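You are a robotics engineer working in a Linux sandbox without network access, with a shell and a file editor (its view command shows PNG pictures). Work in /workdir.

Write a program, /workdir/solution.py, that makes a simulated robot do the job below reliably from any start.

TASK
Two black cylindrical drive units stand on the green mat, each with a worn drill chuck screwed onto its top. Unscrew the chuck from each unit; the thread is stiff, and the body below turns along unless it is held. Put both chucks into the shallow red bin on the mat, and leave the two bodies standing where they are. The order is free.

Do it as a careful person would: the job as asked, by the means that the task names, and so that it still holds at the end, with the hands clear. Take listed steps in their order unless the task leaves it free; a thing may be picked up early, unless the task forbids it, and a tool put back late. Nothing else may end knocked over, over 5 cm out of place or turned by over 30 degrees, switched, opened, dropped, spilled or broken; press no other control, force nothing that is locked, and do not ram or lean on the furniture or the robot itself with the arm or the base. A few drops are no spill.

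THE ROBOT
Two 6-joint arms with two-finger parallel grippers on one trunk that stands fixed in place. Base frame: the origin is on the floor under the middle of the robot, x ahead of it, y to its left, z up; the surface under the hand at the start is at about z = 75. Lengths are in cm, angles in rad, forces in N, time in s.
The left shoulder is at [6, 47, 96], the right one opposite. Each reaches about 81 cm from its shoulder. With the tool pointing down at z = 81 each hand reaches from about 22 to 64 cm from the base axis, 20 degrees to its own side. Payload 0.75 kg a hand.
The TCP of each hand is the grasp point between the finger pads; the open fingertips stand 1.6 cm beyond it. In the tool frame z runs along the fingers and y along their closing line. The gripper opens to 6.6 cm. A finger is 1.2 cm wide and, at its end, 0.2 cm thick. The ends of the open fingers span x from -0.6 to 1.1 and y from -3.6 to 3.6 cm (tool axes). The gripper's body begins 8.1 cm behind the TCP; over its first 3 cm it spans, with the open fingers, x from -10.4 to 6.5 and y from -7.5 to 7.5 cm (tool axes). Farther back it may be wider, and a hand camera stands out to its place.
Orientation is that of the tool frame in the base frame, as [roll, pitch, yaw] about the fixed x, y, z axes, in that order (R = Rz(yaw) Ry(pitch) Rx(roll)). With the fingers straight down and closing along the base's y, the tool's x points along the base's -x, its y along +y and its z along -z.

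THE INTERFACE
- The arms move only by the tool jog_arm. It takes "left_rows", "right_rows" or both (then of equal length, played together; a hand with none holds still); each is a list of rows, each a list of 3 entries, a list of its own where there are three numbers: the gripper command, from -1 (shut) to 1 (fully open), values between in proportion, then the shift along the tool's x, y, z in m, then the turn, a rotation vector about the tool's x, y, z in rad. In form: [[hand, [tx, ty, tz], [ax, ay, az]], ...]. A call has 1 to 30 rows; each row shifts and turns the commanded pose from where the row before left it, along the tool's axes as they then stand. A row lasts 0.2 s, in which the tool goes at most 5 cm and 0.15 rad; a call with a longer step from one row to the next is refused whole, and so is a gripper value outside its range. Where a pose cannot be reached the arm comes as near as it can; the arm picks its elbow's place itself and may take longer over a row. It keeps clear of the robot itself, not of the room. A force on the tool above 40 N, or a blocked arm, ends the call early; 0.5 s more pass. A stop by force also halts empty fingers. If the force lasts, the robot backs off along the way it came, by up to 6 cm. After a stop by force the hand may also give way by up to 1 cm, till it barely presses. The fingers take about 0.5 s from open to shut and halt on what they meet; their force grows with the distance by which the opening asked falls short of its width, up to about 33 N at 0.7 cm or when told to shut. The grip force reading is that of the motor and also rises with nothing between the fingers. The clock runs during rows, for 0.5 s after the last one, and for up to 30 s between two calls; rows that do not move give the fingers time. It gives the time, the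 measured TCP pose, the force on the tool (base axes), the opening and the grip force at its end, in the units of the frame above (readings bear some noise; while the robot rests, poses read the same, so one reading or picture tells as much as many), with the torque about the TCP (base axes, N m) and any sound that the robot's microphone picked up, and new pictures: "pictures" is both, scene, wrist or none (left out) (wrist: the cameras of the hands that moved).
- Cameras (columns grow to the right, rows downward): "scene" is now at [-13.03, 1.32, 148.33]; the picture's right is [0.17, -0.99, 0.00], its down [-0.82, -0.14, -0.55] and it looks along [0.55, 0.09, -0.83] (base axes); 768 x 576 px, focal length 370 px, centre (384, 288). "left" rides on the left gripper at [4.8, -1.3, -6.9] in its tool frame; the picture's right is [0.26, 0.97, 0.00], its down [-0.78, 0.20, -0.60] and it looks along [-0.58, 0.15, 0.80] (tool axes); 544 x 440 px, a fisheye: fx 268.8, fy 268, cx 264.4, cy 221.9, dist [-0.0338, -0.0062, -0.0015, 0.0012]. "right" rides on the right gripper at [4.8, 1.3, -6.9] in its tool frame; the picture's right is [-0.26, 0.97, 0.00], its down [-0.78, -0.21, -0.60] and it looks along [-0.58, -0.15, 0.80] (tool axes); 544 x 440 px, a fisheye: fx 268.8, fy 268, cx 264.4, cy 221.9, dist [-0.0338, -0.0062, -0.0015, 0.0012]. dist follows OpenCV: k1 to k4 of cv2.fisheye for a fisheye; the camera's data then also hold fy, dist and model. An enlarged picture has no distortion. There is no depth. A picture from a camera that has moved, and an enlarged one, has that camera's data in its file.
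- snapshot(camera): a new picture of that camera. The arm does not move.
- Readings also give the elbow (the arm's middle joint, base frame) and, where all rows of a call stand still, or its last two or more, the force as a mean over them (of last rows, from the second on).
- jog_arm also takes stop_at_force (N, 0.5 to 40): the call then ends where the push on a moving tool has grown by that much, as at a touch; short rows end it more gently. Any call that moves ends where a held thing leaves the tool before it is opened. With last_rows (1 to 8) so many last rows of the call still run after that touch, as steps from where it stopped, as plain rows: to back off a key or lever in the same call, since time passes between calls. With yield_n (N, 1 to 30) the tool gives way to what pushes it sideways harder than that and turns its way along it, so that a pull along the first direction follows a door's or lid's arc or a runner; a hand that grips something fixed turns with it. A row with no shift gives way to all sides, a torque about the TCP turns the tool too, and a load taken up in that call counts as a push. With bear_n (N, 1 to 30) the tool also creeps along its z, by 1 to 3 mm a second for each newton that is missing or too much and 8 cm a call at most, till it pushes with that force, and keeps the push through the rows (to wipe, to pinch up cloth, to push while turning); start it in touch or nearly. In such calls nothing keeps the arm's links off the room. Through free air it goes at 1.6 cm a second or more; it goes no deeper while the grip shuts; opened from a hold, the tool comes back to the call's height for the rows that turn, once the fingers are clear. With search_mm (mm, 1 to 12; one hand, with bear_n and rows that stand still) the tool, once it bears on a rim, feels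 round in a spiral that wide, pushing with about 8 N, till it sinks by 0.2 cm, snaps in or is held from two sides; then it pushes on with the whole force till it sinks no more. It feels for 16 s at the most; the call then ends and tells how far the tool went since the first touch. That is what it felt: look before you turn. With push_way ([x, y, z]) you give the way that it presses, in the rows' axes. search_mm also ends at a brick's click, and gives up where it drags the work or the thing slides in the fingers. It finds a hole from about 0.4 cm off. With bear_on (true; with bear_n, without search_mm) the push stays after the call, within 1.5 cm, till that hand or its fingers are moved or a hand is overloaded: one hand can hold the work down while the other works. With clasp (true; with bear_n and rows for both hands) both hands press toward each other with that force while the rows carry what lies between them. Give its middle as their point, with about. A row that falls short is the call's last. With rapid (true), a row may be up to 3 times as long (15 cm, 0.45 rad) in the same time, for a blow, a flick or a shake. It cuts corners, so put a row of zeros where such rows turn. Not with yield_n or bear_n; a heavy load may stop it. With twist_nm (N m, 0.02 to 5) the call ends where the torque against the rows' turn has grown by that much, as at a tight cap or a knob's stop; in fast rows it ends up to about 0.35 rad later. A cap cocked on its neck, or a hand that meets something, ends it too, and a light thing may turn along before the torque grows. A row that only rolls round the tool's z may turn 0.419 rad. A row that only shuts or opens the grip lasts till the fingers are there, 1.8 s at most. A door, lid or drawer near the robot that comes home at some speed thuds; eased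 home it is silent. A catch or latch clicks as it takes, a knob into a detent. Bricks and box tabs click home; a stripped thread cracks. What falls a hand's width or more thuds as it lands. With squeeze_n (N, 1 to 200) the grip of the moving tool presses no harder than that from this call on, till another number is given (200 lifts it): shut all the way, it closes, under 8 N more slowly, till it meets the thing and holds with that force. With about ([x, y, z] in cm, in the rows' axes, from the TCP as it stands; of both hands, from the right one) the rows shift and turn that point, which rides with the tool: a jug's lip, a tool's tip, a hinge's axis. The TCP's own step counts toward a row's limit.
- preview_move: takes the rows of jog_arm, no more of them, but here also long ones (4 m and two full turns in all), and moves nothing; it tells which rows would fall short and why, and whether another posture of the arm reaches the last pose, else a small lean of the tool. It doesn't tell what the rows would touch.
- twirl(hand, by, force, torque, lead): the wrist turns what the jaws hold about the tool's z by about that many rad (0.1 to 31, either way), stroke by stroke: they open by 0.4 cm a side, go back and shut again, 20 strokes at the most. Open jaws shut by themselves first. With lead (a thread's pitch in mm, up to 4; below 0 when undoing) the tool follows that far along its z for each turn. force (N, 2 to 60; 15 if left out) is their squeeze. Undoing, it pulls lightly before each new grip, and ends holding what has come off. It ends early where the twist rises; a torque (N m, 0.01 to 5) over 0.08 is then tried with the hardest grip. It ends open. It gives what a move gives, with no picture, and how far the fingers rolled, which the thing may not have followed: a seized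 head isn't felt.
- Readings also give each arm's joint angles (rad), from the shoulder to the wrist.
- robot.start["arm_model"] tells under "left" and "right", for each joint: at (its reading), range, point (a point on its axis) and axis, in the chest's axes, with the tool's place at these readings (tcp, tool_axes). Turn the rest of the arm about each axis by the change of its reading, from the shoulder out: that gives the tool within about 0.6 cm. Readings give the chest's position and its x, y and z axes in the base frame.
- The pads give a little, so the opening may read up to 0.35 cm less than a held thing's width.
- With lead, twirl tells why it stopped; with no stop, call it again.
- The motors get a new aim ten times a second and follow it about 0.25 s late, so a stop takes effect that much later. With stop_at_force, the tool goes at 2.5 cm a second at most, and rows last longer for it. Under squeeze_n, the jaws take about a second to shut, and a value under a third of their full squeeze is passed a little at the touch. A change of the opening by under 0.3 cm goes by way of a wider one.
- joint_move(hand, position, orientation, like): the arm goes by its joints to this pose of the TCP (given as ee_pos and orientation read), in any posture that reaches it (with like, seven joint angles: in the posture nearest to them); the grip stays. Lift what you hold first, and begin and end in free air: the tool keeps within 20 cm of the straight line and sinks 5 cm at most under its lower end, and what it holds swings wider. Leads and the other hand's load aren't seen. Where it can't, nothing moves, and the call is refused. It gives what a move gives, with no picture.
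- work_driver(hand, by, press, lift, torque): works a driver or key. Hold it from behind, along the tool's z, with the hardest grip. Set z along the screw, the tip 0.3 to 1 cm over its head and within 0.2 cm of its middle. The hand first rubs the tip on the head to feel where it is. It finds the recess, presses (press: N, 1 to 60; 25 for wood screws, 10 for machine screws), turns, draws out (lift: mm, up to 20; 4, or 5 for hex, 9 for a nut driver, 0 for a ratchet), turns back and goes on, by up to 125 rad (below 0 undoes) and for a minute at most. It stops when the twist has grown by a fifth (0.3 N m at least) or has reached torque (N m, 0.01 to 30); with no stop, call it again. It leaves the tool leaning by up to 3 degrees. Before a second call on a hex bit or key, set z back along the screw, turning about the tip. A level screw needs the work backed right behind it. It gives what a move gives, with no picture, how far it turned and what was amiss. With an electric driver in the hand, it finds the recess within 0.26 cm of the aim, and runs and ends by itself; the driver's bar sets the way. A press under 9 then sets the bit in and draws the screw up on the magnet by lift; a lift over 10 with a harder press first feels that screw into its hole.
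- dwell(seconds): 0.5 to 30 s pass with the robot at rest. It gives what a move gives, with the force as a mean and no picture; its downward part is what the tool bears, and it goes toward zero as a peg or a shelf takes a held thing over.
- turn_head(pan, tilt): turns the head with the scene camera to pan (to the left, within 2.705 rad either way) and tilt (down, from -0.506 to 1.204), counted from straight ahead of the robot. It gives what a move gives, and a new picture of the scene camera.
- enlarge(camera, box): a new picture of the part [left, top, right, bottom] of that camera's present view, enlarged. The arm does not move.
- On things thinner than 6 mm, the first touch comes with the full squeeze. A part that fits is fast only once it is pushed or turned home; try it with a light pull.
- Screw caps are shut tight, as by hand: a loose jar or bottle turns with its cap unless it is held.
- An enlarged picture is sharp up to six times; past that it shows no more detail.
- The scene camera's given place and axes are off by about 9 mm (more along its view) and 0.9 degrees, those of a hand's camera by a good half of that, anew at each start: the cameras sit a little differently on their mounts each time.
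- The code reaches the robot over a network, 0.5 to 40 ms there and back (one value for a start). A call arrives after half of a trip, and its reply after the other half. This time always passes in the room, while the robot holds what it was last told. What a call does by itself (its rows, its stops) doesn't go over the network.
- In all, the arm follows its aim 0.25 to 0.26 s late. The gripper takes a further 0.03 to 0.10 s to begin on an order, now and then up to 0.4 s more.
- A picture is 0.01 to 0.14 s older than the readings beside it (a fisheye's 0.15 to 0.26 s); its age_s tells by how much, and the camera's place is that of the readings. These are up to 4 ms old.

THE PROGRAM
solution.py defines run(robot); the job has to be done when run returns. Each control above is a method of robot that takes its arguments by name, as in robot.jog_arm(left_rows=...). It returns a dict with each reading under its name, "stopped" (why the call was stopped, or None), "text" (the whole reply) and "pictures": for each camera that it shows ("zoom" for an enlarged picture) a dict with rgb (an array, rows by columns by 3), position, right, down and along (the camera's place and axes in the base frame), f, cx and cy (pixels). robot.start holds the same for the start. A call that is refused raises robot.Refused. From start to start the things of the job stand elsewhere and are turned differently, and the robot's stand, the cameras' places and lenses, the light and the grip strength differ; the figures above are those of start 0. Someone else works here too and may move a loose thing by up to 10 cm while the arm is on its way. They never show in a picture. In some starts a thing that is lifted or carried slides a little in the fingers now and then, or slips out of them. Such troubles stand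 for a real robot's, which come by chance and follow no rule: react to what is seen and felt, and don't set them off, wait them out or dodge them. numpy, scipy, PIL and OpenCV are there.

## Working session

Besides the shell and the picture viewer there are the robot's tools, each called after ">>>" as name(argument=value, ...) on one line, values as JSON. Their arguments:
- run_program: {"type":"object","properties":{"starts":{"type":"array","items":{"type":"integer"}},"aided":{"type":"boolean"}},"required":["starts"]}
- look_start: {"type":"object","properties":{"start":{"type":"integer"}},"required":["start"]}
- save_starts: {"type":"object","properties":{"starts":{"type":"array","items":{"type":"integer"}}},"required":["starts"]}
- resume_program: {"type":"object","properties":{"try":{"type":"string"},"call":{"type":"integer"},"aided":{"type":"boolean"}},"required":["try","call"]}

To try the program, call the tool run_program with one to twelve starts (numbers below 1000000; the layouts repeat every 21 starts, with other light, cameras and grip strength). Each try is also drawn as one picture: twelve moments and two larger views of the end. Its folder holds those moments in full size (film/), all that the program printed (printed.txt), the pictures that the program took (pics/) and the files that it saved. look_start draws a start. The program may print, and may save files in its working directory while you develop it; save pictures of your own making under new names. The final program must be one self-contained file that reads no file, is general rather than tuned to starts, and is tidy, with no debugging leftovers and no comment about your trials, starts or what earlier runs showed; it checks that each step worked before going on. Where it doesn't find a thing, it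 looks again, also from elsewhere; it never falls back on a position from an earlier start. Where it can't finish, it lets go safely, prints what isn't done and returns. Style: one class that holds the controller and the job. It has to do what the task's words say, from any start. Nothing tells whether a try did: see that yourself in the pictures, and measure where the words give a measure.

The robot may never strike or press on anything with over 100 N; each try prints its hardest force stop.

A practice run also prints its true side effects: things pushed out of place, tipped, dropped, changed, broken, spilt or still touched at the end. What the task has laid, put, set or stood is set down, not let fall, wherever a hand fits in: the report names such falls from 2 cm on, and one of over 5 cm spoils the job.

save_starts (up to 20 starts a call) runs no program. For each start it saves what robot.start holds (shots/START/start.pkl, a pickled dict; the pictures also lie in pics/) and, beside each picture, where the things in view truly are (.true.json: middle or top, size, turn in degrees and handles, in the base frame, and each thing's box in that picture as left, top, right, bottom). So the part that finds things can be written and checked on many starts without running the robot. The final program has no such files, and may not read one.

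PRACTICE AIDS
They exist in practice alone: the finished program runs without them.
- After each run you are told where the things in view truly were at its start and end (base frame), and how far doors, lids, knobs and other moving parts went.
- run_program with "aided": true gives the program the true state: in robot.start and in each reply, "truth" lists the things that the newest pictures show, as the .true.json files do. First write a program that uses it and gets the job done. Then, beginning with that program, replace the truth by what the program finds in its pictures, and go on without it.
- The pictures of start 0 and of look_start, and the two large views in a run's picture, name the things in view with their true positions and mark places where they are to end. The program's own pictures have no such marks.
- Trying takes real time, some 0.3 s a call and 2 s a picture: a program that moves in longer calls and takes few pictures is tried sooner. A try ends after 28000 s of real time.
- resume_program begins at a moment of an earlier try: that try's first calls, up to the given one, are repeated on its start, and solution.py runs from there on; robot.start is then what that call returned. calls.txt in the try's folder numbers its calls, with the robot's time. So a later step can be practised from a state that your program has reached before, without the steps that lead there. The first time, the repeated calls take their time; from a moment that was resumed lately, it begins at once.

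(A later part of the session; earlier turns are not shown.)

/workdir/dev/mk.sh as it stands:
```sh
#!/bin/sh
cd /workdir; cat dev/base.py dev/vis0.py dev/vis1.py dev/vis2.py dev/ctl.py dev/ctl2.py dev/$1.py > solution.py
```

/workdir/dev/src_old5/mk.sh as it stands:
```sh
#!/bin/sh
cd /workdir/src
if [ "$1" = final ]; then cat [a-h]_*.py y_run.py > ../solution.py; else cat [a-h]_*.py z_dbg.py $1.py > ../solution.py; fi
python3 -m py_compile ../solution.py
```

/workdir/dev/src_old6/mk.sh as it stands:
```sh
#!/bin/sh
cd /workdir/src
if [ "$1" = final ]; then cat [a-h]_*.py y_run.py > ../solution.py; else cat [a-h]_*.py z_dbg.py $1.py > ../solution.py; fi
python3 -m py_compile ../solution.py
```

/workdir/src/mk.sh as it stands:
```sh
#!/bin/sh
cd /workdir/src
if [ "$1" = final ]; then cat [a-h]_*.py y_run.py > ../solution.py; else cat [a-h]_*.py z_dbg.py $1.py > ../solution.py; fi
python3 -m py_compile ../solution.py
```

```bash
cd /workdir; for s in 102 108; do echo == $s; grep -E "SURVEY|SLIDE|REACH|UNSCREW|PULL|DELIVER|FETCH|TROUBLE|binfit" runs/035_start$s/log.txt | cut -c1-150; done; cat /tmp/mc1.txt /tmp/mc2.txt | cut -c1-200
```

```text
== 102
SURVEY 6 bin [35.56 -2.27] 235 contents 0 0 ('U', array([ 51.55, -25.79]), array([ 51.55, -25.79])) ('U', array([57.51,  6.89]), array([57.51,  6.89])
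SLIDE 6 [57.51  6.89] [53.5  4.5]
REACH 6 left heading -80 pitch 24
SURVEY 31 bin [35.53 -2.22] 55 contents 0 0 ('U', array([ 51.55, -25.79]), array([ 51.55, -25.79])) ('U', array([53.77,  4.29]), array([57.51,  6.89])
UNSCREW 31
REACH 31 left heading -90 pitch 24
REACH 45 right heading 80 pitch 18
TROUBLE 48 the part is out of the right hand's reach
SURVEY 60 bin [35.58 -2.15] 56 contents 0 0 ('U', array([ 51.54, -25.79]), array([ 51.55, -25.79])) ('U', array([53.5 ,  4.36]), array([57.51,  6.89])
UNSCREW 60
REACH 60 left heading -80 pitch 24
REACH 69 right heading 70 pitch 18
  PULL False 0.01 0.02
  PULL False -0.03 0.01
  PULL False -0.02 0.02
  PULL False 0.00 0.02
  PULL False -0.03 0.01
  PULL False -0.03 0.02
  PULL False -0.01 0.01
  PULL False -0.01 0.02
  PULL False 0.02 0.03
  PULL False -0.03 0.02
  PULL False -0.02 0.03
  PULL False -0.05 0.02
  PULL False -0.02 0.01
  PULL False -0.02 0.02
  PULL False -0.05 -0.02
  PULL False -0.02 0.01
  PULL False -0.01 0.02
  PULL False -0.05 -0.03
  PULL False -0.00 0.00
  PULL False 0.04 0.00
  PULL False -0.01 0.02
  PULL False -0.03 -0.01
  PULL False -0.01 0.00
  PULL False 0.01 0.03
  PULL False -0.01 0.03
  PULL False -0.02 0.01
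  PULL False -0.02 -0.01
  PULL False -0.03 0.00
  PULL False -0.03 0.02
  PULL False -0.01 -0.01
  PULL False -0.03 0.02
  PULL False -0.05 0.01
  PULL True 1.50 1.83 3.28
DELIVER 393
   binfit [-0.4  -1.78 -0.15] 1.6 mismatch 0.02
SURVEY 415 bin [35.58 -2.12] 56 contents 101 1 ('U', array([ 51.54, -25.79]), array([ 51.55, -25.79])) ('B', array([53.34,  4.9 ]), array([57.51,  6.8
SLIDE 415 [ 51.54 -25.79] [47.5 -9. ]
REACH 415 right heading 90 pitch 24
SURVEY 440 bin [35.64 -2.11] 235 contents 102 1 ('U', array([48.28, -8.98]), array([ 51.55, -25.79])) ('B', array([53.35,  4.87]), array([57.51,  6.89
SLIDE 440 [53.35  4.87] [57.51  6.89]
REACH 440 left heading -70 pitch 24
SURVEY 463 bin [35.66 -2.12] 55 contents 101 1 ('U', array([48.25, -8.97]), array([ 51.55, -25.79])) ('B', array([57.56,  6.58]), array([57.51,  6.89]
UNSCREW 463
REACH 463 right heading 90 pitch 24
REACH 473 left heading -85 pitch 18
  PULL False 0.04 0.06
  PULL False -0.03 -0.02
  PULL False -0.01 0.02
  PULL False -0.02 0.01
  PULL False -0.03 0.03
  PULL False -0.03 -0.02
  PULL False 0.01 0.03
  PULL False 0.02 0.03
  PULL False 0.02 0.05
  PULL False 0.01 0.00
  PULL True 2.09 2.06 3.61
DELIVER 585
   binfit [-0.28  1.93  0.37] -0.6 mismatch 0.01
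SURVEY 608 bin [35.7  -2.12] 55 contents 207 2 ('B', array([48.51, -9.53]), array([ 51.55, -25.79])) ('B', array([57.56,  6.59]), array([57.51,  6.89]
SLIDE 608 [48.51 -9.53] [ 51.55 -25.79]
REACH 608 right heading 70 pitch 24
SURVEY 636 bin [35.65 -2.1 ] 55 contents 208 2 ('B', array([ 51.55, -25.46]), array([ 51.55, -25.79])) ('B', array([57.56,  6.59]), array([57.51,  6.8
== 108
SURVEY 6 bin [40.69  3.79] 70 contents 0 0 ('U', array([55.4 ,  5.83]), array([55.4 ,  5.83])) ('U', array([55.01, 18.88]), array([55.01, 18.88]))
SLIDE 6 [55.4   5.83] [53.5  0. ]
REACH 6 right heading 70 pitch 25
SURVEY 34 bin [40.7   3.79] 70 contents 0 0 ('U', array([54.02,  0.07]), array([55.4 ,  5.83])) ('U', array([55.02, 18.88]), array([55.01, 18.88]))
UNSCREW 34
REACH 34 right heading 90 pitch 24
REACH 44 left heading -60 pitch 18
  PULL False -0.01 -0.01
  PULL False 0.02 0.02
  PULL False 0.03 0.01
  PULL False -0.01 0.00
  PULL False -0.01 0.01
  PULL False -0.01 0.01
  PULL False 0.01 0.02
  PULL False 0.00 0.02
  PULL False -0.01 -0.03
  PULL False -0.01 0.00
  PULL False -0.01 -0.02
  PULL False 0.01 -0.02
  PULL False -0.01 0.01
  PULL False -0.01 -0.03
  PULL False -0.03 -0.01
  PULL True 1.83 1.89 2.87
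DELIVER 200
   binfit [-0.57 -1.48  0.51] 1.9 mismatch 0.02
SURVEY 223 bin [40.69  3.79] 250 contents 113 1 ('B', array([53.62,  0.49]), array([55.4 ,  5.83])) ('U', array([55.02, 18.88]), array([55.01, 18.88])
SLIDE 223 [53.62  0.49] [ 43. -18.]
REACH 223 right heading 90 pitch 24
SURVEY 251 bin [40.68  3.79] 70 contents 113 1 ('B', array([ 43.43, -18.22]), array([55.4 ,  5.83])) ('U', array([55.02, 18.88]), array([55.01, 18.88]
SLIDE 251 [55.02 18.88] [55.  3.]
REACH 251 left heading -80 pitch 25
SURVEY 283 bin [40.68  3.81] 250 contents 117 1 ('B', array([ 43.43, -18.22]), array([55.4 ,  5.83])) ('U', array([55.79,  2.91]), array([55.01, 18.88
SLIDE 283 [55.79  2.91] [58.  3.]
REACH 283 right heading 70 pitch 25
SURVEY 308 bin [40.69  3.81] 70 contents 118 1 ('B', array([ 43.43, -18.22]), array([55.4 ,  5.83])) ('U', array([58.14,  3.22]), array([55.01, 18.88]
UNSCREW 308
REACH 308 right heading 65 pitch 24
REACH 320 left heading -75 pitch 18
  PULL False -0.02 0.00
  PULL False -0.02 0.01
  PULL False -0.05 -0.01
  PULL False -0.02 0.02
  PULL False -0.03 0.01
  PULL False -0.02 0.01
  PULL False 0.00 0.00
  PULL False 0.00 0.03
  PULL False -0.05 0.00
  PULL False -0.03 0.02
  PULL False -0.02 0.03
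  PULL False -0.03 -0.02
  PULL False -0.01 0.02
  PULL False -0.01 0.01
  PULL False 0.01 0.03
  PULL False -0.01 0.01
  PULL False 0.02 0.05
  PULL False 0.02 0.00
  PULL False -0.03 0.02
  PULL False -0.03 0.02
  PULL False -0.03 0.00
  PULL True 1.14 1.95 3.53
DELIVER 523
   binfit [ 1.55 -0.22  0.84] -17.3 mismatch 0.18
TROUBLE 525 the bin is not where it was
SURVEY 537 bin [40.75  3.82] 71 contents 117 1 ('B', array([ 43.43, -18.22]), array([55.4 ,  5.83])) ('B', array([57.91,  2.72]), array([55.01, 18.88]
DELIVER 537
   binfit [-0.54  2.91 -0.89] -9.7 mismatch 0.07
SURVEY 556 bin [40.68  3.79] 250 contents 199 2 ('B', array([ 43.43, -18.22]), array([55.4 ,  5.83])) ('B', array([57.92,  2.73]), array([55.01, 18.88
SLIDE 556 [57.92  2.73] [55.01 18.88]
REACH 556 left heading -60 pitch 43
SURVEY 581 bin [40.7   3.81] 250 contents 199 2 ('B', array([ 43.43, -18.22]), array([55.4 ,  5.83])) ('B', array([54.59, 18.8 ]), array([55.01, 18.88
SLIDE 581 [ 43.43 -18.22] [55.4   5.83]
REACH 581 right heading 60 pitch 43
SURVEY 609 bin [40.7  3.8] 70 contents 200 2 ('B', array([55.44,  6.96]), array([55.4 ,  5.83])) ('B', array([54.59, 18.81]), array([55.01, 18.88]))
0 1 True 136s 8 1>(48,-8)r24/60 [W1 r 45] 1>(40,-15)r24/70 0>(55,0)l25/-70 0>(54,-2)r43/60 [W0 r 40] 0>(59,5)l43/-60 1>(58,-4)r24/60
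1 1 True 184s 7 0>(49,-6)r43/80 [W0 r 45] 0>(40,-30)r24/80 1>(52,-4)r24/60 [W1 r 45] 1>(60,-8)r24/60 0>(51,-19)r24/-20
2 1 True 81s 4 [W1 r 25] 0>(40,-6)l25/-80 [W0 r 45] 0>(55,17)l58/-30
3 1 True 179s 9 0>(46,30)l24/-60 [W1 r 45] 1>(61,30)l58/-30 0>(58,3)l25/-70 [W0 r 45] 0>(57,16)l58/-40 0>(46,18)l58/-70 1>(57,3)l58/-30 0>(57,16)l24/-60
4 1 True 100s 4 [W1 r 45] 0>(42,8)l25/-70 [W0 r 45] 0>(66,29)l58/-70
5 1 True 72s 4 [W0 l 45] 1>(40,0)r25/-10 [W1 l 45] 1>(69,-22)r43/0
6 1 True 64s 4 1>(48,8)l24/-60 [W1 l 45] [W0 r 25] 1>(53,10)l24/-60
7 1 True 30s 2 [W0 l 45] [W1 l 25]
8 1 True 126s 7 1>(54,0)l25/-80 [W1 r 45] 1>(40,-9)r24/90 0>(61,4)l24/-60 [W0 r 20] 0>(69,20)l24/-60 1>(57,12)l58/-50
9 1 True 177s 7 1>(55,0)l43/-60 [W1 r 45] 1>(40,-6)r24/70 0>(55,4)l43/-70 [W0 r 40] 0>(61,26)l43/-70 1>(58,9)l58/-50
10 1 True 123s 7 1>(54,-8)r43/90 [W1 r 45] 1>(49,-18)r58/100 0>(54,9)l25/-60 [W0 l 15] 1>(49,-18)r24/50 0>(64,7)l24/-60
11 1 True 82s 6 0>(42,12)l24/-60 [W0 l 45] 0>(65,10)l24/-60 1>(58,-3)r25/60 [W1 r 20] 1>(61,-10)r43/50
12 1 True 144s 7 1>(50,-6)r24/60 [W1 r 45] 1>(61,-15)r24/60 0>(54,3)l25/-70 [W0 r 40] 1>(58,-12)r24/-10 0>(65,23)l58/-40
13 1 True 177s 7 0>(54,0)r43/70 [W0 l 45] 0>(40,15)l24/-70 1>(54,-2)r43/80 [W1 l 45] 1>(61,-27)r43/70 0>(59,-5)r24/80
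14 1 True 113s 6 0>(54,3)l43/-80 [W0 l 45] 0>(58,9)l43/-80 1>(54,-4)r43/80 [W1 r 45] 1>(60,-20)r43/80
15 1 True 75s 4 0>(46,9)l24/20 [W0 l 45] [W1 r 45] 0>(52,9)l24/20
16 1 True 98s 6 1>(46,-9)r24/60 [W1 r 45] 1>(64,-16)r24/60 0>(42,-9)l25/-20 [W0 r 45] 0>(58,5)l58/-50!!
17 1 True 62s 4 [W1 r 35] 0>(46,6)l43/10 [W0 r 45] 0>(61,29)l43/20
18 1 True 86s 6 1>(49,-8)r24/80 [W1 r 45] 1>(55,-24)r24/80 0>(58,3)l24/-70 [W0 r 25] 0>(60,9)l24/-70
19 1 True 107s 6 0>(46,9)l24/10 [W0 l 45] 0>(61,12)l24/0 1>(48,6)r43/20 [W1 l 45] 1>(59,-2)r43/20
20 1 True 129s 6 [W1 r 45] 1>(40,-12)r24/20 0>(52,4)l25/-80 [W0 r 45] 0>(56,19)l58/-40 1>(50,0)r24/70
0 2 True 96s 7 1>(48,-6)r24/70 [W1 r 45] 1>(40,-12)r24/70 0>(55,-3)l25/-10 [W0 r 45] 0>(60,4)l43/-70 1>(60,-5)r24/70
1 2 True 103s 7 0>(52,-4)r24/90 [W0 r 45] 0>(40,-18)r43/90 1>(56,-3)r24/60 [W1 r 45] 1>(64,-6)r24/70 0>(54,-18)r24/10
2 2 True 93s 7 1>(50,-6)r24/20 [W1 r 45] 1>(40,-6)r24/70 0>(55,0)l25/-90 [W0 r 45] 0>(57,14)l58/-30 1>(58,-6)r24/20
0 4 True 140s 8 1>(46,-8)r24/70 [W1 r 45] 1>(40,-18)r24/70 0>(56,-2)l25/-70 [W0 r 25] 0>(55,18)l58/-40 0>(59,2)l43/-60 1>(59,-7)r24/70
1 4 True 169s 6 0>(44,-10)r24/90 [W0 r 45] 1>(52,2)r43/20 [W1 l 45] 1>(60,-5)r43/20 0>(51,-17)r24/90
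2 4 True 189s 7 1>(49,-8)r24/20 [W1 r 45] 1>(40,-15)r24/0 0>(55,2)l25/-80 [W0 r 45] 0>(55,13)l58/-30 1>(56,-7)r24/20
3 4 True 142s 7 1>(54,0)r25/60 [W1 r 30] 1>(58,-21)r58/10! 0>(56,3)l25/-80 [W0 r 40] 0>(56,19)l58/-40 1>(56,6)r43/60!
4 4 True 166s 6 [W1 r 45] 1>(40,3)l24/10 0>(54,3)l43/-70 [W0 r 45] 0>(66,28)l43/-70 1>(50,5)l24/20
5 4 True 72s 4 [W0 l 45] 1>(42,2)r43/-10 [W1 l 45] 1>(70,-21)r43/0
6 4 True 56s 4 1>(49,8)l24/-60 [W1 l 45] [W0 r 20] 1>(54,9)l24/-20
7 4 True 33s 2 [W0 r 25] [W1 l 25]
8 4 True 135s 6 [W1 l 15] 0>(49,-10)l25/-70 [W0 r 45] 1>(49,24)l24/-90 0>(65,17)l43/-70 1>(53,9)l43/-70
9 4 True 187s 7 1>(55,0)l43/-20 [W1 r 40] 1>(40,-9)r24/70 0>(54,2)l43/-70 [W0 r 45] 0>(60,24)l43/-70 1>(56,7)l58/-60
10 4 True 88s 6 1>(54,-8)r43/90 [W1 r 45] 1>(50,-19)r43/90 0>(50,10)l25/-60 [W0 l 40] 0>(63,6)l24/-60
11 4 True 74s 6 0>(42,12)l24/-60 [W0 l 45] 1>(58,-3)r43/60 0>(64,9)l24/-60 [W1 l 15] 1>(60,-9)r43/60
12 4 True 144s 7 1>(50,-6)r24/60 [W1 r 45] 1>(58,-21)r24/60 0>(56,2)l25/-60 [W0 r 30] 0>(66,22)l43/-60 1>(57,-13)r24/-20
13 4 True 190s 7 0>(52,-2)r43/70 [W0 l 45] 0>(40,12)l24/-70 1>(54,-6)r43/90 [W1 l 45] 1>(60,-29)r43/80 0>(58,-7)r24/80
14 4 True 97s 6 0>(54,3)l43/-80 [W0 l 45] 0>(58,9)l43/-70 1>(54,-4)r43/80 [W1 r 35] 1>(60,-21)r43/80
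15 4 True 71s 4 0>(43,10)l24/-10 [W0 l 45] [W1 r 45] 0>(51,13)l24/0
16 4 True 64s 6 1>(46,-9)r24/60 [W1 r 45] 1>(64,-18)r24/60 0>(58,3)l25/-80 0>(58,3)l25/-80 [W0 r 25]
17 4 True 65s 4 [W1 r 30] 0>(48,2)l43/10 [W0 r 45] 0>(62,26)l43/10
18 4 True 98s 6 0>(54,4)l24/-80 [W0 l 45] 0>(59,7)l24/-80 1>(48,-10)r24/90 [W1 r 45] 1>(53,-26)r24/80
19 4 True 110s 6 0>(48,8)l24/10 [W0 l 45] 0>(61,9)l24/0 1>(49,3)r43/20 [W1 l 45] 1>(58,-5)r43/20
20 4 True 122s 6 [W1 r 45] 1>(40,-3)r24/20 0>(54,-2)l25/-80 [W0 r 45] 0>(56,17)l58/-40 1>(50,-3)r24/20
0 5 True 49s 5 1>(49,-8)r24/60 [W1 r 45] 1>(61,-18)r24/60 [W0 r 20] 1>(61,-5)r24/60
1 5 True 107s 7 0>(44,-10)r24/70 [W0 r 45] 0>(40,-27)r24/80 1>(52,-2)r24/60 [W1 r 45] 1>(60,-5)r24/60 0>(51,-17)r24/-20
2 5 True 45s 4 [W1 r 25] 0>(40,-9)l25/-90 [W0 r 45] 0>(55,15)l58/-40
```

```bash
cd /workdir && ls runs/035_start108/bin*.jpg; python3 - <<'E'
import cv2,glob,numpy as np,pickle
run='runs/035_start108'
fs=sorted(glob.glob(run+'/bin*.jpg')); top=[cv2.imread(f) for f in fs]; bot=[]
for f in fs:
    n=int(f[-7:-4]); g=glob.glob(run+'/p%03d_*.png'%n)[0]; bot.append(cv2.resize(cv2.imread(g),(400,324)))
cv2.imwrite('pics/g.png',np.vstack([np.hstack(top),np.hstack(bot)]))
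E
grep -A14 "DELIVER 537" runs/035_start108/log.txt | cut -c1-170; grep -h binfit runs/03[0-2]_*/log.txt | awk '{print $(NF-2), $NF}' | sort -n | tr '\n' ';'
```

```text
runs/035_start108/bin202.jpg
runs/035_start108/bin525.jpg
runs/035_start108/bin541.jpg
DELIVER 537
  glide 539 l t1198 p [40.2 -0.8 86.7] miss [ 0.21  0.14 -1.4 ] qmiss [  5  30 -11 -12   2   5] tau [ 0.2 -1.5 -1.2] q [ 0.61  1.52  0.94  0.58 -1.37] w 3.77
  glide 540 l t1199 p [39.9 -0.9 87.8] miss [-0.08  0.01 -0.31] qmiss [ 0  4  1 -3 -1  5] tau [ 0.3 -2.3 -1.5] q [ 0.58  1.54  0.94  0.58 -1.37] w 3.77
   binfit [-0.54  2.91 -0.89] -9.7 mismatch 0.07
  glide 542 l t1202 p [39.3  2.  81.4] miss [-0.17  0.08 -0.34] qmiss [ -3   4   5  10  -2 -11] tau [-0.3 -1.1 -0.5] q [ 0.64  1.7   1.3   0.46 -1.77] w 3.77
  glide 543 l t1204 p [39.4  2.1 80.4] miss [0.16 0.01 0.13] qmiss [ 2 -2 -1  6  2 -5] tau [ 0.3 -0.7 -0.2] q [ 0.66  1.7   1.35  0.46 -1.83] w 3.77
  glide 544 l t1205 p [39.2  1.8 79.5] miss [-0.13 -0.22  0.16] qmiss [-3 -2 -3 -9 -3 11] tau [ 0.8 -1.4 -0.1] q [ 0.69  1.7   1.38  0.45 -1.86] w 3.77
  glide 545 l t1207 p [39.4  1.7 79.4] miss [ 0.07 -0.33  0.97] qmiss [ -3 -17  -2  -6   4   9] tau [-1.   2.3 -0.3] q [ 0.69  1.7   1.42  0.46 -1.91] w 3.77
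  glide 546 l t1208 p [39.4  1.7 79.4] miss [ 0.02 -0.01 -0.02] qmiss [  0   0   0   7   0 -19] tau [0.5 0.  1.3] q [ 0.69  1.7   1.43  0.46 -1.92] w 3.77
   truth 548 d [57.9, 1.9, 78.6] -155/0 k [35.9, 1.4, 78.5] -32/0 p [40.8, 3.3, 77.3] -111/0 d [43.0, -18.5, 78.6] 106/0 k [44.4, 7.8, 77.4] -60/90
  glide 549 l t1213 p [40.  -0.6 95.8] miss [ 0.08  0.37 -0.24] qmiss [ 5 -3 13 -3 -2  3] tau [ 0.1 -0.6 -0.6] q [ 0.46  1.46  0.74  0.72 -1.11] w 5.25
  glide 550 l t1219 p [ 37.3  52.8 123.6] miss [-0.71  0.13  0.48] qmiss [  1 -26   8   5   2  -5] tau [-0.2  1.  -1.9] q [-0.73  2.06  0.74  0.72 -1.12] w 5.25
   fit 555 U foot [ 39.3  -16.94  76.17] moved [-4.13  1.28  1.17] tilt [-0.  0.] score 0.04
   fit 555 B foot [ 44.11 -18.44  74.16] moved [ 0.68 -0.22 -0.84] tilt [0. 0.] score 0.45
   fit 556 U foot [57.76  2.71 75.24] moved [-0.15 -0.02  0.24] tilt [ 0. -0.] score 0.05
-9.6 0.02;-5.0 0.02;-4.0 0.04;-3.8 0.03;-2.3 0.01;-1.6 0.01;-1.6 0.01;-1.4 0.01;-1.3 0.02;-0.9 0.01;-0.6 0.01;-0.5 0.02;-0.3 0.02;0.1 0.01;0.3 0.01;0.3 0.03;0.3 0.03;0.8 0.06;1.0 0.02;2.0 0.01;2.4 0.01;2.9 0.01;3.2 0.03;4.1 0.02;
```

View /workdir/pics/g.png

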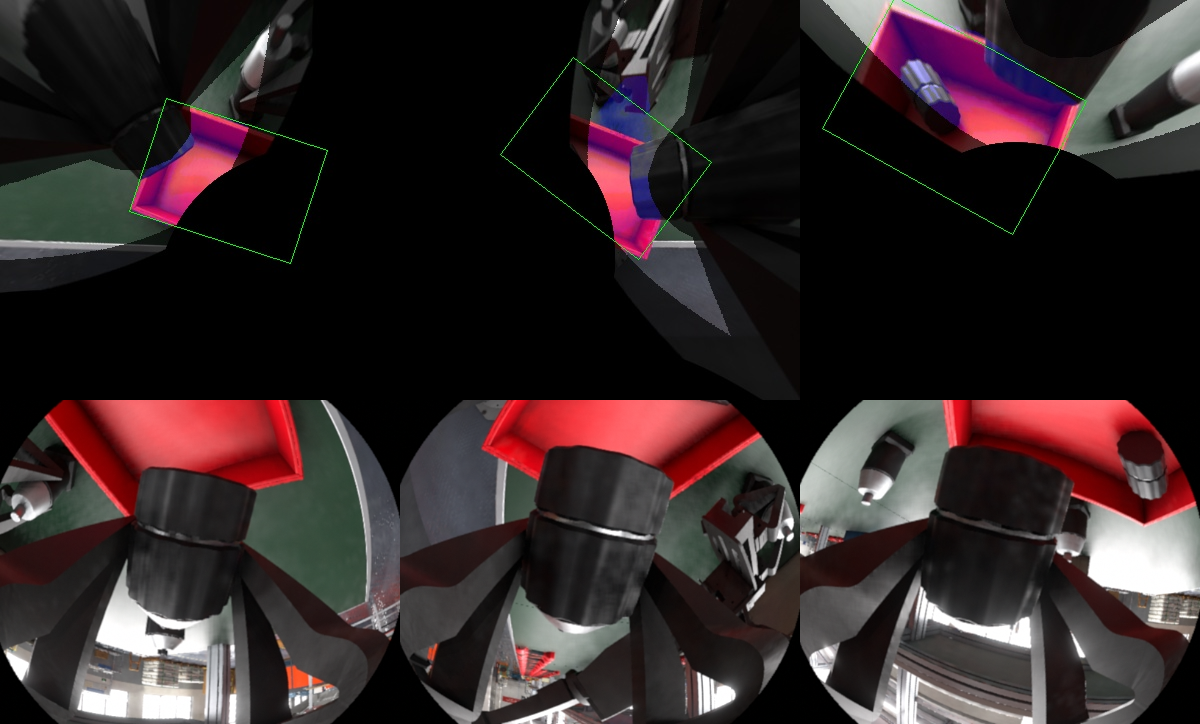

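```bash
cd /workdir && awk 'NF>4' runs/034_start102/calls.txt | head; ls runs/034_start102; sleep 420; cat /tmp/mc1.txt /tmp/mc2.txt | awk '{print $3}' | sort | uniq -c; grep -hE "FAIL|False|!" /tmp/mc1.txt /tmp/mc2.txt | cut -c1-200
```

```text
calls.txt
film
film.png
pics
printed.txt
solution.py
     59 True
16 1 True 98s 6 1>(46,-9)r24/60 [W1 r 45] 1>(64,-16)r24/60 0>(42,-9)l25/-20 [W0 r 45] 0>(58,5)l58/-50!!
3 4 True 142s 7 1>(54,0)r25/60 [W1 r 30] 1>(58,-21)r58/10! 0>(56,3)l25/-80 [W0 r 40] 0>(56,19)l58/-40 1>(56,6)r43/60!
```

```bash
cd /workdir && pkill -f t_mc.py; src/mk.sh final; awk '{ if (length($0) > 120) print FNR": "$0 }' solution.py; md5sum solution.py; rm -rf dev/src_old7; cp -r src dev/src_old7
```

```text
42e38b5a4e6261c7c62d750d0c376638  solution.py
```

>>> run_program(starts=[112,113,114,115,116,117,118,119,120,129,121,123])

```text
start 112: the program ran to its end; ended at 889 s after 407 calls; force stops 0; side effects: none; picture: runs/036_start112/film.png
truly, at the start (base frame, cm): drive unit middle [41.0, 17.3, 78.6], turned 152.0 degrees; keyless chuck middle [41.0, 17.3, 85.5], turned 152.0 degrees; parts bin middle [40.8, -4.8, 77.2], turned -143.0 degrees; drive unit middle [57.8, -1.1, 78.6], turned -40.0 degrees; keyless chuck middle [57.8, -1.1, 85.5], turned -40.0 degrees
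truly, at the end (base frame, cm): drive unit middle [41.1, 17.0, 78.6], turned 158.0 degrees; keyless chuck middle [44.4, 0.4, 77.4], turned 176.0 degrees; parts bin middle [40.8, -4.8, 77.2], turned -143.0 degrees; drive unit middle [58.0, -0.6, 78.6], turned -40.0 degrees; keyless chuck middle [38.5, -3.6, 77.4], turned -156.0 degrees
A step failed: the left hand has lost sight of its part
Both chucks are in the bin, and the bodies are in their places.

start 113: the program ran to its end; ended at 1054 s after 455 calls; force stops 0; side effects: none; picture: runs/036_start113/film.png
truly, at the start (base frame, cm): drive unit middle [65.9, 19.5, 78.6], turned 94.0 degrees; keyless chuck middle [65.9, 19.5, 85.5], turned 94.0 degrees; parts bin middle [37.1, 11.7, 77.3], turned 108.0 degrees; drive unit middle [53.7, 12.0, 78.6], turned -74.0 degrees; keyless chuck middle [53.7, 12.0, 85.5], turned -74.0 degrees
truly, at the end (base frame, cm): drive unit middle [65.9, 19.6, 78.6], turned 96.0 degrees; keyless chuck middle [35.3, 15.3, 77.4], turned 163.0 degrees; parts bin middle [37.1, 11.7, 77.3], turned 108.0 degrees; drive unit middle [53.7, 11.4, 78.6], turned -78.0 degrees; keyless chuck middle [37.8, 7.0, 77.4], turned -17.0 degrees
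Both chucks are in the bin, and the bodies are in their places.

start 114: the program ran to its end; ended at 996 s after 408 calls; force stops 0; side effects: none; picture: runs/036_start114/film.png
truly, at the start (base frame, cm): drive unit middle [60.2, 25.1, 78.6], turned -83.0 degrees; keyless chuck middle [60.2, 25.1, 85.5], turned -83.0 degrees; parts bin middle [38.6, 13.9, 77.2], turned -105.0 degrees; drive unit middle [56.7, 8.0, 78.6], turned -2.0 degrees; keyless chuck middle [56.7, 8.0, 85.5], turned -2.0 degrees
truly, at the end (base frame, cm): drive unit middle [60.9, 25.8, 78.6], turned -85.0 degrees; keyless chuck middle [40.0, 18.4, 77.4], turned 128.0 degrees; parts bin middle [38.7, 13.8, 77.2], turned -105.0 degrees; drive unit middle [57.5, 8.0, 78.6], turned 0.0 degrees; keyless chuck middle [39.2, 7.6, 77.4], turned -35.0 degrees
Both chucks are in the bin, and the bodies are in their places.

start 115: the program ran to its end; ended at 747 s after 286 calls; force stops 7, the hardest at 40 N; side effects: none; picture: runs/036_start115/film.png
truly, at the start (base frame, cm): drive unit middle [63.4, 6.4, 78.6], turned -146.0 degrees; keyless chuck middle [63.4, 6.4, 85.5], turned -146.0 degrees; parts bin middle [41.6, -1.4, 77.2], turned 49.0 degrees; drive unit middle [50.0, -18.6, 78.6], turned 83.0 degrees; keyless chuck middle [50.0, -18.6, 85.5], turned 83.0 degrees
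truly, at the end (base frame, cm): drive unit middle [63.4, 6.2, 78.6], turned -145.0 degrees; keyless chuck middle [38.6, -36.0, 78.1], turned -103.0 degrees; parts bin middle [41.6, -1.4, 77.2], turned 49.0 degrees; drive unit middle [50.0, -18.6, 78.6], turned 83.0 degrees; keyless chuck middle [50.0, -18.6, 85.5], turned 83.0 degrees
A step failed: there is no way into the bin
A step failed: there is no way into the bin
A step failed: there is no way into the bin
A step failed: there is no way into the bin
A step failed: there is no way into the bin
A step failed: there is no way into the bin
A step failed: there is no way into the bin
A step failed: there is no way into the bin
A step failed: there is no way into the bin
A step failed: there is no way into the bin
A step failed: there is no way into the bin
A step failed: there is no way into the bin
A step failed: there is no way into the bin
A step failed: there is no way into the bin
A step failed: there is no way into the bin
A step failed: there is no way into the bin
A step failed: there is no way into the bin
A step failed: there is no way into the bin
Not done: a chuck is still on its unit; a chuck is not to be seen in the bin.

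start 116: the program ran to its end; ended at 1171 s after 539 calls; force stops 0; side effects: none; picture: runs/036_start116/film.png
truly, at the start (base frame, cm): drive unit middle [65.4, 10.8, 78.6], turned 56.0 degrees; keyless chuck middle [65.4, 10.8, 85.5], turned 56.0 degrees; parts bin middle [38.9, 0.3, 77.3], turned 0.0 degrees; drive unit middle [61.0, -8.8, 78.6], turned 131.0 degrees; keyless chuck middle [61.0, -8.8, 85.5], turned 131.0 degrees
truly, at the end (base frame, cm): drive unit middle [66.5, 11.4, 78.6], turned 57.0 degrees; keyless chuck middle [43.1, 2.7, 77.4], turned -174.0 degrees; parts bin middle [38.9, 0.3, 77.3], turned 0.0 degrees; drive unit middle [61.5, -8.5, 78.6], turned 132.0 degrees; keyless chuck middle [33.0, -0.3, 77.5], turned 134.0 degrees
A step failed: the right hand has lost sight of its part
Both chucks are in the bin, and the bodies are in their places.

start 117: the program ran to its end; ended at 1106 s after 465 calls; force stops 0; side effects: none; picture: runs/036_start117/film.png
truly, at the start (base frame, cm): drive unit middle [66.8, 22.0, 78.6], turned 116.0 degrees; keyless chuck middle [66.8, 22.0, 85.5], turned 116.0 degrees; parts bin middle [38.5, 10.2, 77.3], turned 127.0 degrees; drive unit middle [58.4, -13.1, 78.6], turned -142.0 degrees; keyless chuck middle [58.4, -13.1, 85.5], turned -142.0 degrees
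truly, at the end (base frame, cm): drive unit middle [66.7, 22.3, 78.6], turned 117.0 degrees; keyless chuck middle [38.1, 12.9, 77.4], turned 161.0 degrees; parts bin middle [38.5, 10.2, 77.3], turned 127.0 degrees; drive unit middle [58.8, -12.9, 78.6], turned -144.0 degrees; keyless chuck middle [40.4, 6.6, 77.4], turned 101.0 degrees
A step failed: the part is out of the left hand's reach
Both chucks are in the bin, and the bodies are in their places.

start 118: the program ran to its end; ended at 1003 s after 411 calls; force stops 0; side effects: none; picture: runs/036_start118/film.png
truly, at the start (base frame, cm): drive unit middle [56.6, -5.5, 78.6], turned -114.0 degrees; keyless chuck middle [56.6, -5.5, 85.5], turned -114.0 degrees; parts bin middle [37.9, -15.0, 77.3], turned -64.0 degrees; drive unit middle [58.7, -27.7, 78.6], turned 80.0 degrees; keyless chuck middle [58.7, -27.7, 85.5], turned 80.0 degrees
truly, at the end (base frame, cm): drive unit middle [56.9, -6.2, 78.6], turned -112.0 degrees; keyless chuck middle [35.0, -8.4, 78.9], turned 38.0 degrees; parts bin middle [37.9, -14.8, 77.3], turned -65.0 degrees; drive unit middle [59.2, -27.7, 78.6], turned 81.0 degrees; keyless chuck middle [37.2, -15.9, 77.5], turned -156.0 degrees
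Both chucks are in the bin, and the bodies are in their places.

start 119: the program ran to its end; ended at 1147 s after 509 calls; force stops 0; side effects: none; picture: runs/036_start119/film.png
truly, at the start (base frame, cm): drive unit middle [59.1, 8.9, 78.6], turned 154.0 degrees; keyless chuck middle [59.1, 8.9, 85.5], turned 154.0 degrees; parts bin middle [38.1, -0.9, 77.3], turned -87.0 degrees; drive unit middle [61.5, -19.9, 78.6], turned -151.0 degrees; keyless chuck middle [61.5, -19.9, 85.5], turned -151.0 degrees
truly, at the end (base frame, cm): drive unit middle [59.8, 9.0, 78.6], turned 163.0 degrees; keyless chuck middle [37.0, 5.6, 77.4], turned 165.0 degrees; parts bin middle [38.1, -0.8, 77.3], turned -87.0 degrees; drive unit middle [62.4, -19.5, 78.6], turned -147.0 degrees; keyless chuck middle [38.0, -1.8, 77.4], turned 6.0 degrees
A step failed: the part is out of the left hand's reach
Both chucks are in the bin, and the bodies are in their places.

start 120: the program ran to its end; ended at 938 s after 438 calls; force stops 0; side effects: none; picture: runs/036_start120/film.png
truly, at the start (base frame, cm): drive unit middle [51.2, 11.2, 78.6], turned -22.0 degrees; keyless chuck middle [51.2, 11.2, 85.5], turned -22.0 degrees; parts bin middle [37.9, -10.8, 77.2], turned -98.0 degrees; drive unit middle [53.9, -6.8, 78.6], turned 46.0 degrees; keyless chuck middle [53.9, -6.8, 85.5], turned 46.0 degrees
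truly, at the end (base frame, cm): drive unit middle [51.6, 10.9, 78.6], turned -17.0 degrees; keyless chuck middle [40.3, -4.8, 77.3], turned 157.0 degrees; parts bin middle [37.9, -10.8, 77.2], turned -98.0 degrees; drive unit middle [53.7, -7.3, 78.6], turned 46.0 degrees; keyless chuck middle [37.3, -12.5, 78.4], turned 115.0 degrees
Both chucks are in the bin, and the bodies are in their places.

start 129: the program ran to its end; ended at 1062 s after 447 calls; force stops 0; side effects: none; picture: runs/036_start129/film.png
truly, at the start (base frame, cm): drive unit middle [55.5, 18.0, 78.6], turned -153.0 degrees; keyless chuck middle [55.5, 18.0, 85.5], turned -153.0 degrees; parts bin middle [40.8, 3.3, 77.3], turned -111.0 degrees; drive unit middle [55.5, 5.0, 78.6], turned 105.0 degrees; keyless chuck middle [55.5, 5.0, 85.5], turned 105.0 degrees
truly, at the end (base frame, cm): drive unit middle [56.2, 17.9, 78.6], turned -154.0 degrees; keyless chuck middle [38.9, -2.5, 77.4], turned 156.0 degrees; parts bin middle [40.8, 3.3, 77.3], turned -111.0 degrees; drive unit middle [56.4, 4.4, 78.6], turned 108.0 degrees; keyless chuck middle [43.0, 8.0, 77.4], turned -58.0 degrees
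Both chucks are in the bin, and the bodies are in their places.

start 121: the program ran to its end; ended at 916 s after 407 calls; force stops 0; side effects: none; picture: runs/036_start121/film.png
truly, at the start (base frame, cm): drive unit middle [58.9, 5.4, 78.6], turned 38.0 degrees; keyless chuck middle [58.9, 5.4, 85.5], turned 38.0 degrees; parts bin middle [42.3, 9.5, 77.3], turned 142.0 degrees; drive unit middle [64.4, -15.9, 78.6], turned 85.0 degrees; keyless chuck middle [64.4, -15.9, 85.5], turned 85.0 degrees
truly, at the end (base frame, cm): drive unit middle [59.3, 5.4, 78.6], turned 40.0 degrees; keyless chuck middle [42.2, 8.3, 77.4], turned -33.0 degrees; parts bin middle [42.5, 9.4, 77.3], turned 142.0 degrees; drive unit middle [65.1, -15.7, 78.6], turned 84.0 degrees; keyless chuck middle [47.6, 6.1, 77.4], turned -109.0 degrees
A step failed: the right hand has lost sight of its part
Both chucks are in the bin, and the bodies are in their places.

start 123: the program ran to its end; ended at 976 s after 436 calls; force stops 0; side effects: none; picture: runs/036_start123/film.png
truly, at the start (base frame, cm): drive unit middle [60.3, 8.9, 78.6], turned -147.0 degrees; keyless chuck middle [60.3, 8.9, 85.5], turned -147.0 degrees; parts bin middle [37.4, -1.0, 77.3], turned 56.0 degrees; drive unit middle [54.5, -24.8, 78.6], turned -176.0 degrees; keyless chuck middle [54.5, -24.8, 85.5], turned -176.0 degrees
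truly, at the end (base frame, cm): drive unit middle [61.0, 9.2, 78.6], turned -147.0 degrees; keyless chuck middle [33.9, -6.3, 77.4], turned -32.0 degrees; parts bin middle [37.4, -1.0, 77.3], turned 56.0 degrees; drive unit middle [55.4, -25.0, 78.6], turned -180.0 degrees; keyless chuck middle [41.7, 4.0, 77.4], turned -78.0 degrees
Both chucks are in the bin, and the bodies are in their places.
```

View /workdir/runs/036_start115/film.png

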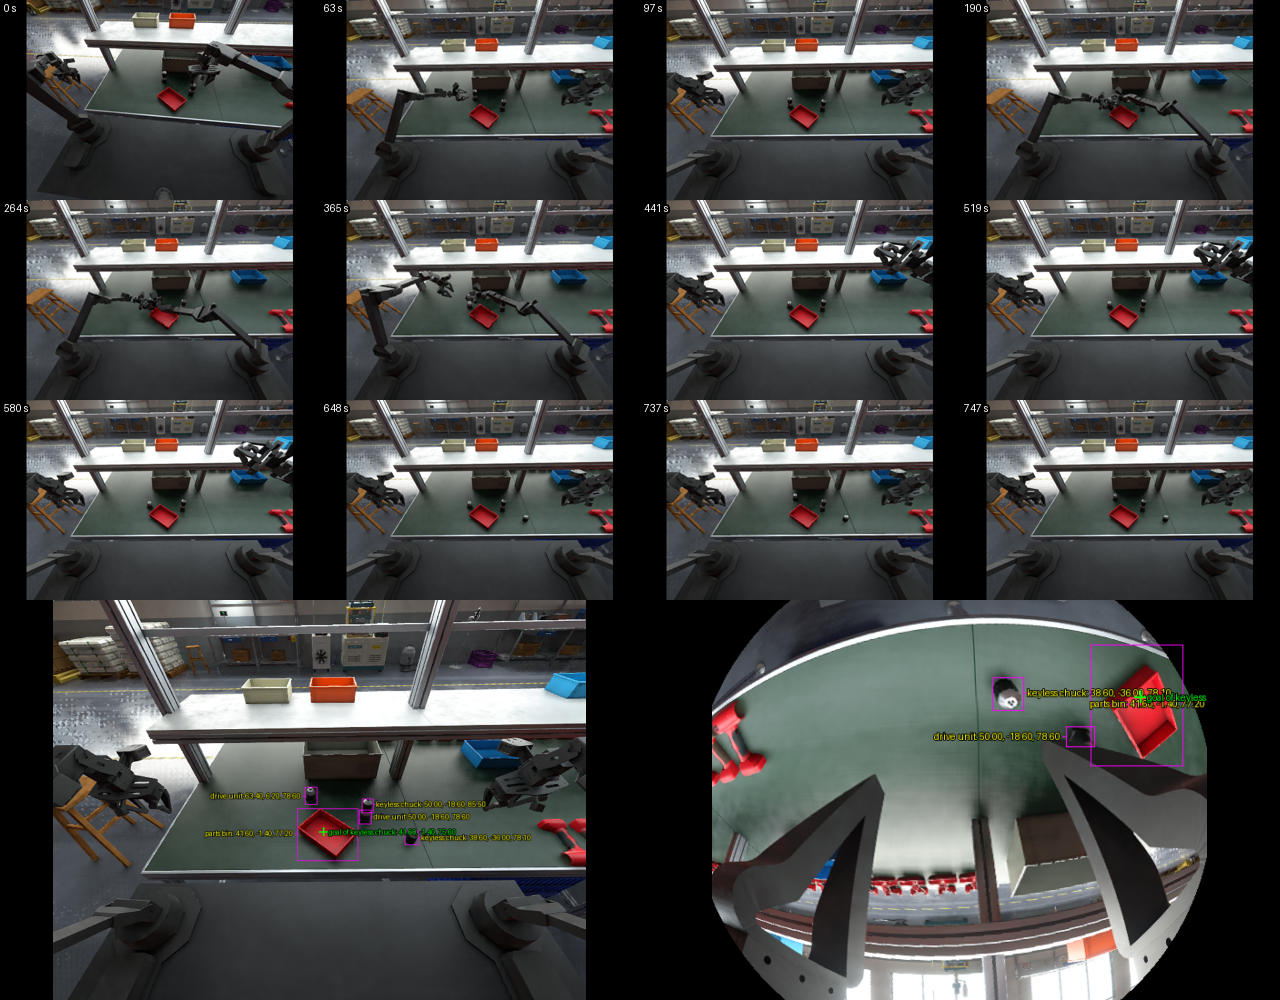

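```bash
cd /workdir; md5sum solution.py; awk '{printf "%s %s %s; ", $1,$2,substr($4,1,5)}' runs/036_start115/calls.txt | cut -c1-5200; echo; ls runs/036_start115/pics | grep png | tr '\n' ' ' | cut -c1-1500; ls runs/036_start118/pics | grep png | tail -5
```

```text
42e38b5a4e6261c7c62d750d0c376638  solution.py
1 1.9 joint; 2 3.5 joint; 3 4.6 turn_; 4 4.7 enlar; 5 18.3 enlar; 6 28.4 enlar; 7 50.0 joint; 8 55.4 jog_a; 9 55.4 snaps; 10 63.3 jog_a; 11 63.3 snaps; 12 67.0 jog_a; 13 67.1 snaps; 14 71.0 jog_a; 15 72.5 jog_a; 16 75.0 jog_a; 17 77.6 jog_a; 18 79.4 jog_a; 19 80.8 jog_a; 20 82.3 jog_a; 21 83.7 jog_a; 22 84.6 jog_a; 23 88.8 jog_a; 24 94.2 jog_a; 25 95.8 joint; 26 96.8 turn_; 27 96.9 enlar; 28 100.8 enlar; 29 102.9 enlar; 30 124.8 joint; 31 130.2 jog_a; 32 130.2 snaps; 33 136.5 jog_a; 34 136.5 snaps; 35 139.9 jog_a; 36 140.0 snaps; 37 143.9 jog_a; 38 145.3 jog_a; 39 146.7 jog_a; 40 150.9 joint; 41 156.2 jog_a; 42 156.3 snaps; 43 163.7 jog_a; 44 163.7 snaps; 45 167.1 jog_a; 46 167.2 snaps; 47 170.7 jog_a; 48 172.1 jog_a; 49 173.6 jog_a; 50 175.0 jog_a; 51 175.0 snaps; 52 179.8 jog_a; 53 179.8 snaps; 54 183.2 jog_a; 55 184.7 jog_a; 56 187.7 jog_a; 57 189.5 jog_a; 58 190.9 jog_a; 59 191.8 jog_a; 60 194.8 jog_a; 61 194.9 snaps; 62 197.7 jog_a; 63 199.0 jog_a; 64 200.4 jog_a; 65 201.8 jog_a; 66 204.8 jog_a; 67 206.6 jog_a; 68 207.9 jog_a; 69 208.9 jog_a; 70 209.8 jog_a; 71 211.3 jog_a; 72 214.2 jog_a; 73 214.3 snaps; 74 217.5 jog_a; 75 218.9 jog_a; 76 221.9 jog_a; 77 223.7 jog_a; 78 225.0 jog_a; 79 226.0 jog_a; 80 229.0 jog_a; 81 229.0 snaps; 82 231.8 jog_a; 83 233.1 jog_a; 84 234.6 jog_a; 85 235.9 jog_a; 86 237.4 jog_a; 87 240.3 jog_a; 88 242.1 jog_a; 89 243.5 jog_a; 90 244.4 jog_a; 91 247.4 jog_a; 92 247.4 snaps; 93 250.5 jog_a; 94 251.6 jog_a; 95 254.6 jog_a; 96 256.6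 jog_a; 97 257.9 jog_a; 98 258.9 jog_a; 99 259.8 jog_a; 100 261.2 jog_a; 101 264.2 jog_a; 102 264.2 snaps; 103 267.0 jog_a; 104 268.4 jog_a; 105 271.4 jog_a; 106 273.2 jog_a; 107 274.5 jog_a; 108 276.1 jog_a; 109 279.1 jog_a; 110 279.1 snaps; 111 282.2 jog_a; 112 283.6 jog_a; 113 286.7 jog_a; 114 288.4 jog_a; 115 289.8 jog_a; 116 290.7 jog_a; 117 293.8 jog_a; 118 293.8 snaps; 119 296.6 jog_a; 120 297.9 jog_a; 121 299.5 jog_a; 122 300.9 jog_a; 123 304.0 jog_a; 124 305.0 jog_a; 125 306.4 jog_a; 126 307.3 jog_a; 127 308.2 jog_a; 128 309.7 jog_a; 129 312.7 jog_a; 130 312.7 snaps; 131 315.7 jog_a; 132 316.6 jog_a; 133 319.6 jog_a; 134 320.8 jog_a; 135 322.2 jog_a; 136 323.1 jog_a; 137 326.1 jog_a; 138 326.1 snaps; 139 328.8 jog_a; 140 330.1 jog_a; 141 331.6 jog_a; 142 333.0 jog_a; 143 336.0 jog_a; 144 337.1 jog_a; 145 338.4 jog_a; 146 339.4 jog_a; 147 342.4 jog_a; 148 342.4 snaps; 149 345.3 jog_a; 150 346.7 jog_a; 151 347.8 jog_a; 152 350.8 jog_a; 153 352.8 jog_a; 154 354.4 jog_a; 155 356.3 jog_a; 156 360.9 jog_a; 157 361.8 jog_a; 158 365.2 jog_a; 159 370.6 jog_a; 160 372.5 joint; 161 376.5 jog_a; 162 377.9 jog_a; 163 379.3 jog_a; 164 380.6 jog_a; 165 382.3 jog_a; 166 387.7 jog_a; 167 388.7 turn_; 168 388.8 enlar; 169 392.4 enlar; 170 394.3 enlar; 171 403.0 turn_; 172 403.1 enlar; 173 406.4 enlar; 174 408.4 enlar; 175 416.3 turn_; 176 416.4 enlar; 177 419.4 enlar; 178 421.3 enlar; 179 428.8 turn_; 180 428.8 enlar; 181 431.3 enlar; 182 432.9 enlar; 183 441.4 turn_; 184 441.4 enlar; 185 444.5 enlar; 186 446.4 enlar; 187 454.7 turn_; 188 454.7 enlar; 189 457.8 enlar; 190 459.9 enlar; 191 467.9 turn_; 192 468.0 enlar; 193 470.5 enlar; 194 472.5 enlar; 195 480.1 turn_; 196 480.2 enlar; 197 483.6 enlar; 198 485.5 enlar; 199 493.5 turn_; 200 493.6 enlar; 201 497.2 enlar; 202 499.1 enlar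; 203 507.1 turn_; 204 507.1 enlar; 205 510.2 enlar; 206 512.1 enlar; 207 519.3 turn_; 208 519.4 enlar; 209 522.6 enlar; 210 524.5 enlar; 211 532.5 turn_; 212 532.5 enlar; 213 535.3 enlar; 214 537.2 enlar; 215 544.2 turn_; 216 544.3 enlar; 217 546.9 enlar; 218 548.7 enlar; 219 555.5 turn_; 220 555.5 enlar; 221 559.1 enlar; 222 560.8 enlar; 223 568.2 turn_; 224 568.2 enlar; 225 570.5 enlar; 226 572.3 enlar; 227 579.6 turn_; 228 579.7 enlar; 229 582.8 enlar; 230 584.5 enlar; 231 591.3 turn_; 232 591.4 enlar; 233 593.7 enlar; 234 595.6 enlar; 235 602.5 turn_; 236 602.6 enlar; 237 605.1 enlar; 238 606.8 enlar; 239 619.7 jog_a; 240 622.2 jog_a; 241 623.6 jog_a; 242 625.8 jog_a; 243 627.1 jog_a; 244 628.7 jog_a; 245 630.2 jog_a; 246 631.8 jog_a; 247 633.1 jog_a; 248 634.0 jog_a; 249 637.0 jog_a; 250 642.5 jog_a; 251 646.0 joint; 252 646.9 jog_a; 253 648.0 turn_; 254 648.0 enlar; 255 650.9 enlar; 256 652.8 enlar; 257 657.6 turn_; 258 657.6 enlar; 259 657.7 enlar; 260 691.5 joint; 261 696.9 jog_a; 262 696.9 snaps; 263 702.2 jog_a; 264 702.3 snaps; 265 705.4 jog_a; 266 705.4 snaps; 267 708.6 jog_a; 268 710.0 jog_a; 269 711.4 jog_a; 270 714.0 jog_a; 271 716.6 jog_a; 272 718.3 jog_a; 273 719.7 jog_a; 274 721.2 jog_a; 275 722.6 jog_a; 276 723.5 jog_a; 277 727.1 jog_a; 278 732.5 jog_a; 279 736.9 joint; 280 737.9 turn_; 281 738.0 enlar; 282 740.7 enlar; 283 742.6 enlar; 284 747.3 turn_; 285 747.3 enlar; 286 747.4 enlar; 

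000_left.png 000_right.png 000_scene.png 003_scene.png 004_zoom.png 005_zoom.png 007_zoom.png 013_left.png 016_left.png 018_left.png 036_scene.png 037_zoom.png 038_zoom.png 039_zoom.png 044_left.png 047_left.png 049_left.png 057_right.png 059_right.png 062_right.png 067_right.png 070_right.png 079_right.png 093_right.png 102_right.png 114_right.png 126_right.png 135_right.png 144_right.png 157_right.png 166_right.png 176_right.png 198_scene.png 199_zoom.png 200_zoom.png 201_zoom.png 202_scene.png 203_zoom.png 204_zoom.png 205_zoom.png 206_scene.png 207_zoom.png 208_zoom.png 209_zoom.png 210_scene.png 211_zoom.png 212_zoom.png 213_zoom.png 214_scene.png 215_zoom.png 216_zoom.png 217_zoom.png 218_scene.png 219_zoom.png 220_zoom.png 221_zoom.png 222_scene.png 223_zoom.png 224_zoom.png 225_zoom.png 226_scene.png 227_zoom.png 228_zoom.png 229_zoom.png 230_scene.png 231_zoom.png 232_zoom.png 233_zoom.png 234_scene.png 235_zoom.png 236_zoom.png 237_zoom.png 238_scene.png 239_zoom.png 240_zoom.png 241_zoom.png 242_scene.png 243_zoom.png 244_zoom.png 245_zoom.png 246_scene.png 247_zoom.png 248_zoom.png 249_zoom.png 250_scene.png 251_zoom.png 252_zoom.png 253_zoom.png 254_scene.png 255_zoom.png 256_zoom.png 257_zoom.png 258_scene.png 259_zoom.png 260_zoom.png 261_zoom.png 262_scene.png 263_zoom.png 264_zoom.png 265_zoom.png 266_scene.png 267_zoom.png 268_zoom.png 269_zoom.png 285_scene.png 286_zoom.png 287_zoom.png 288_zoom.png 289_scene.png 290_zoom.png 291_zoom.png 295_left.png 297_l
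434_right.png
451_scene.png
452_zoom.png
453_zoom.png
454_zoom.png
```

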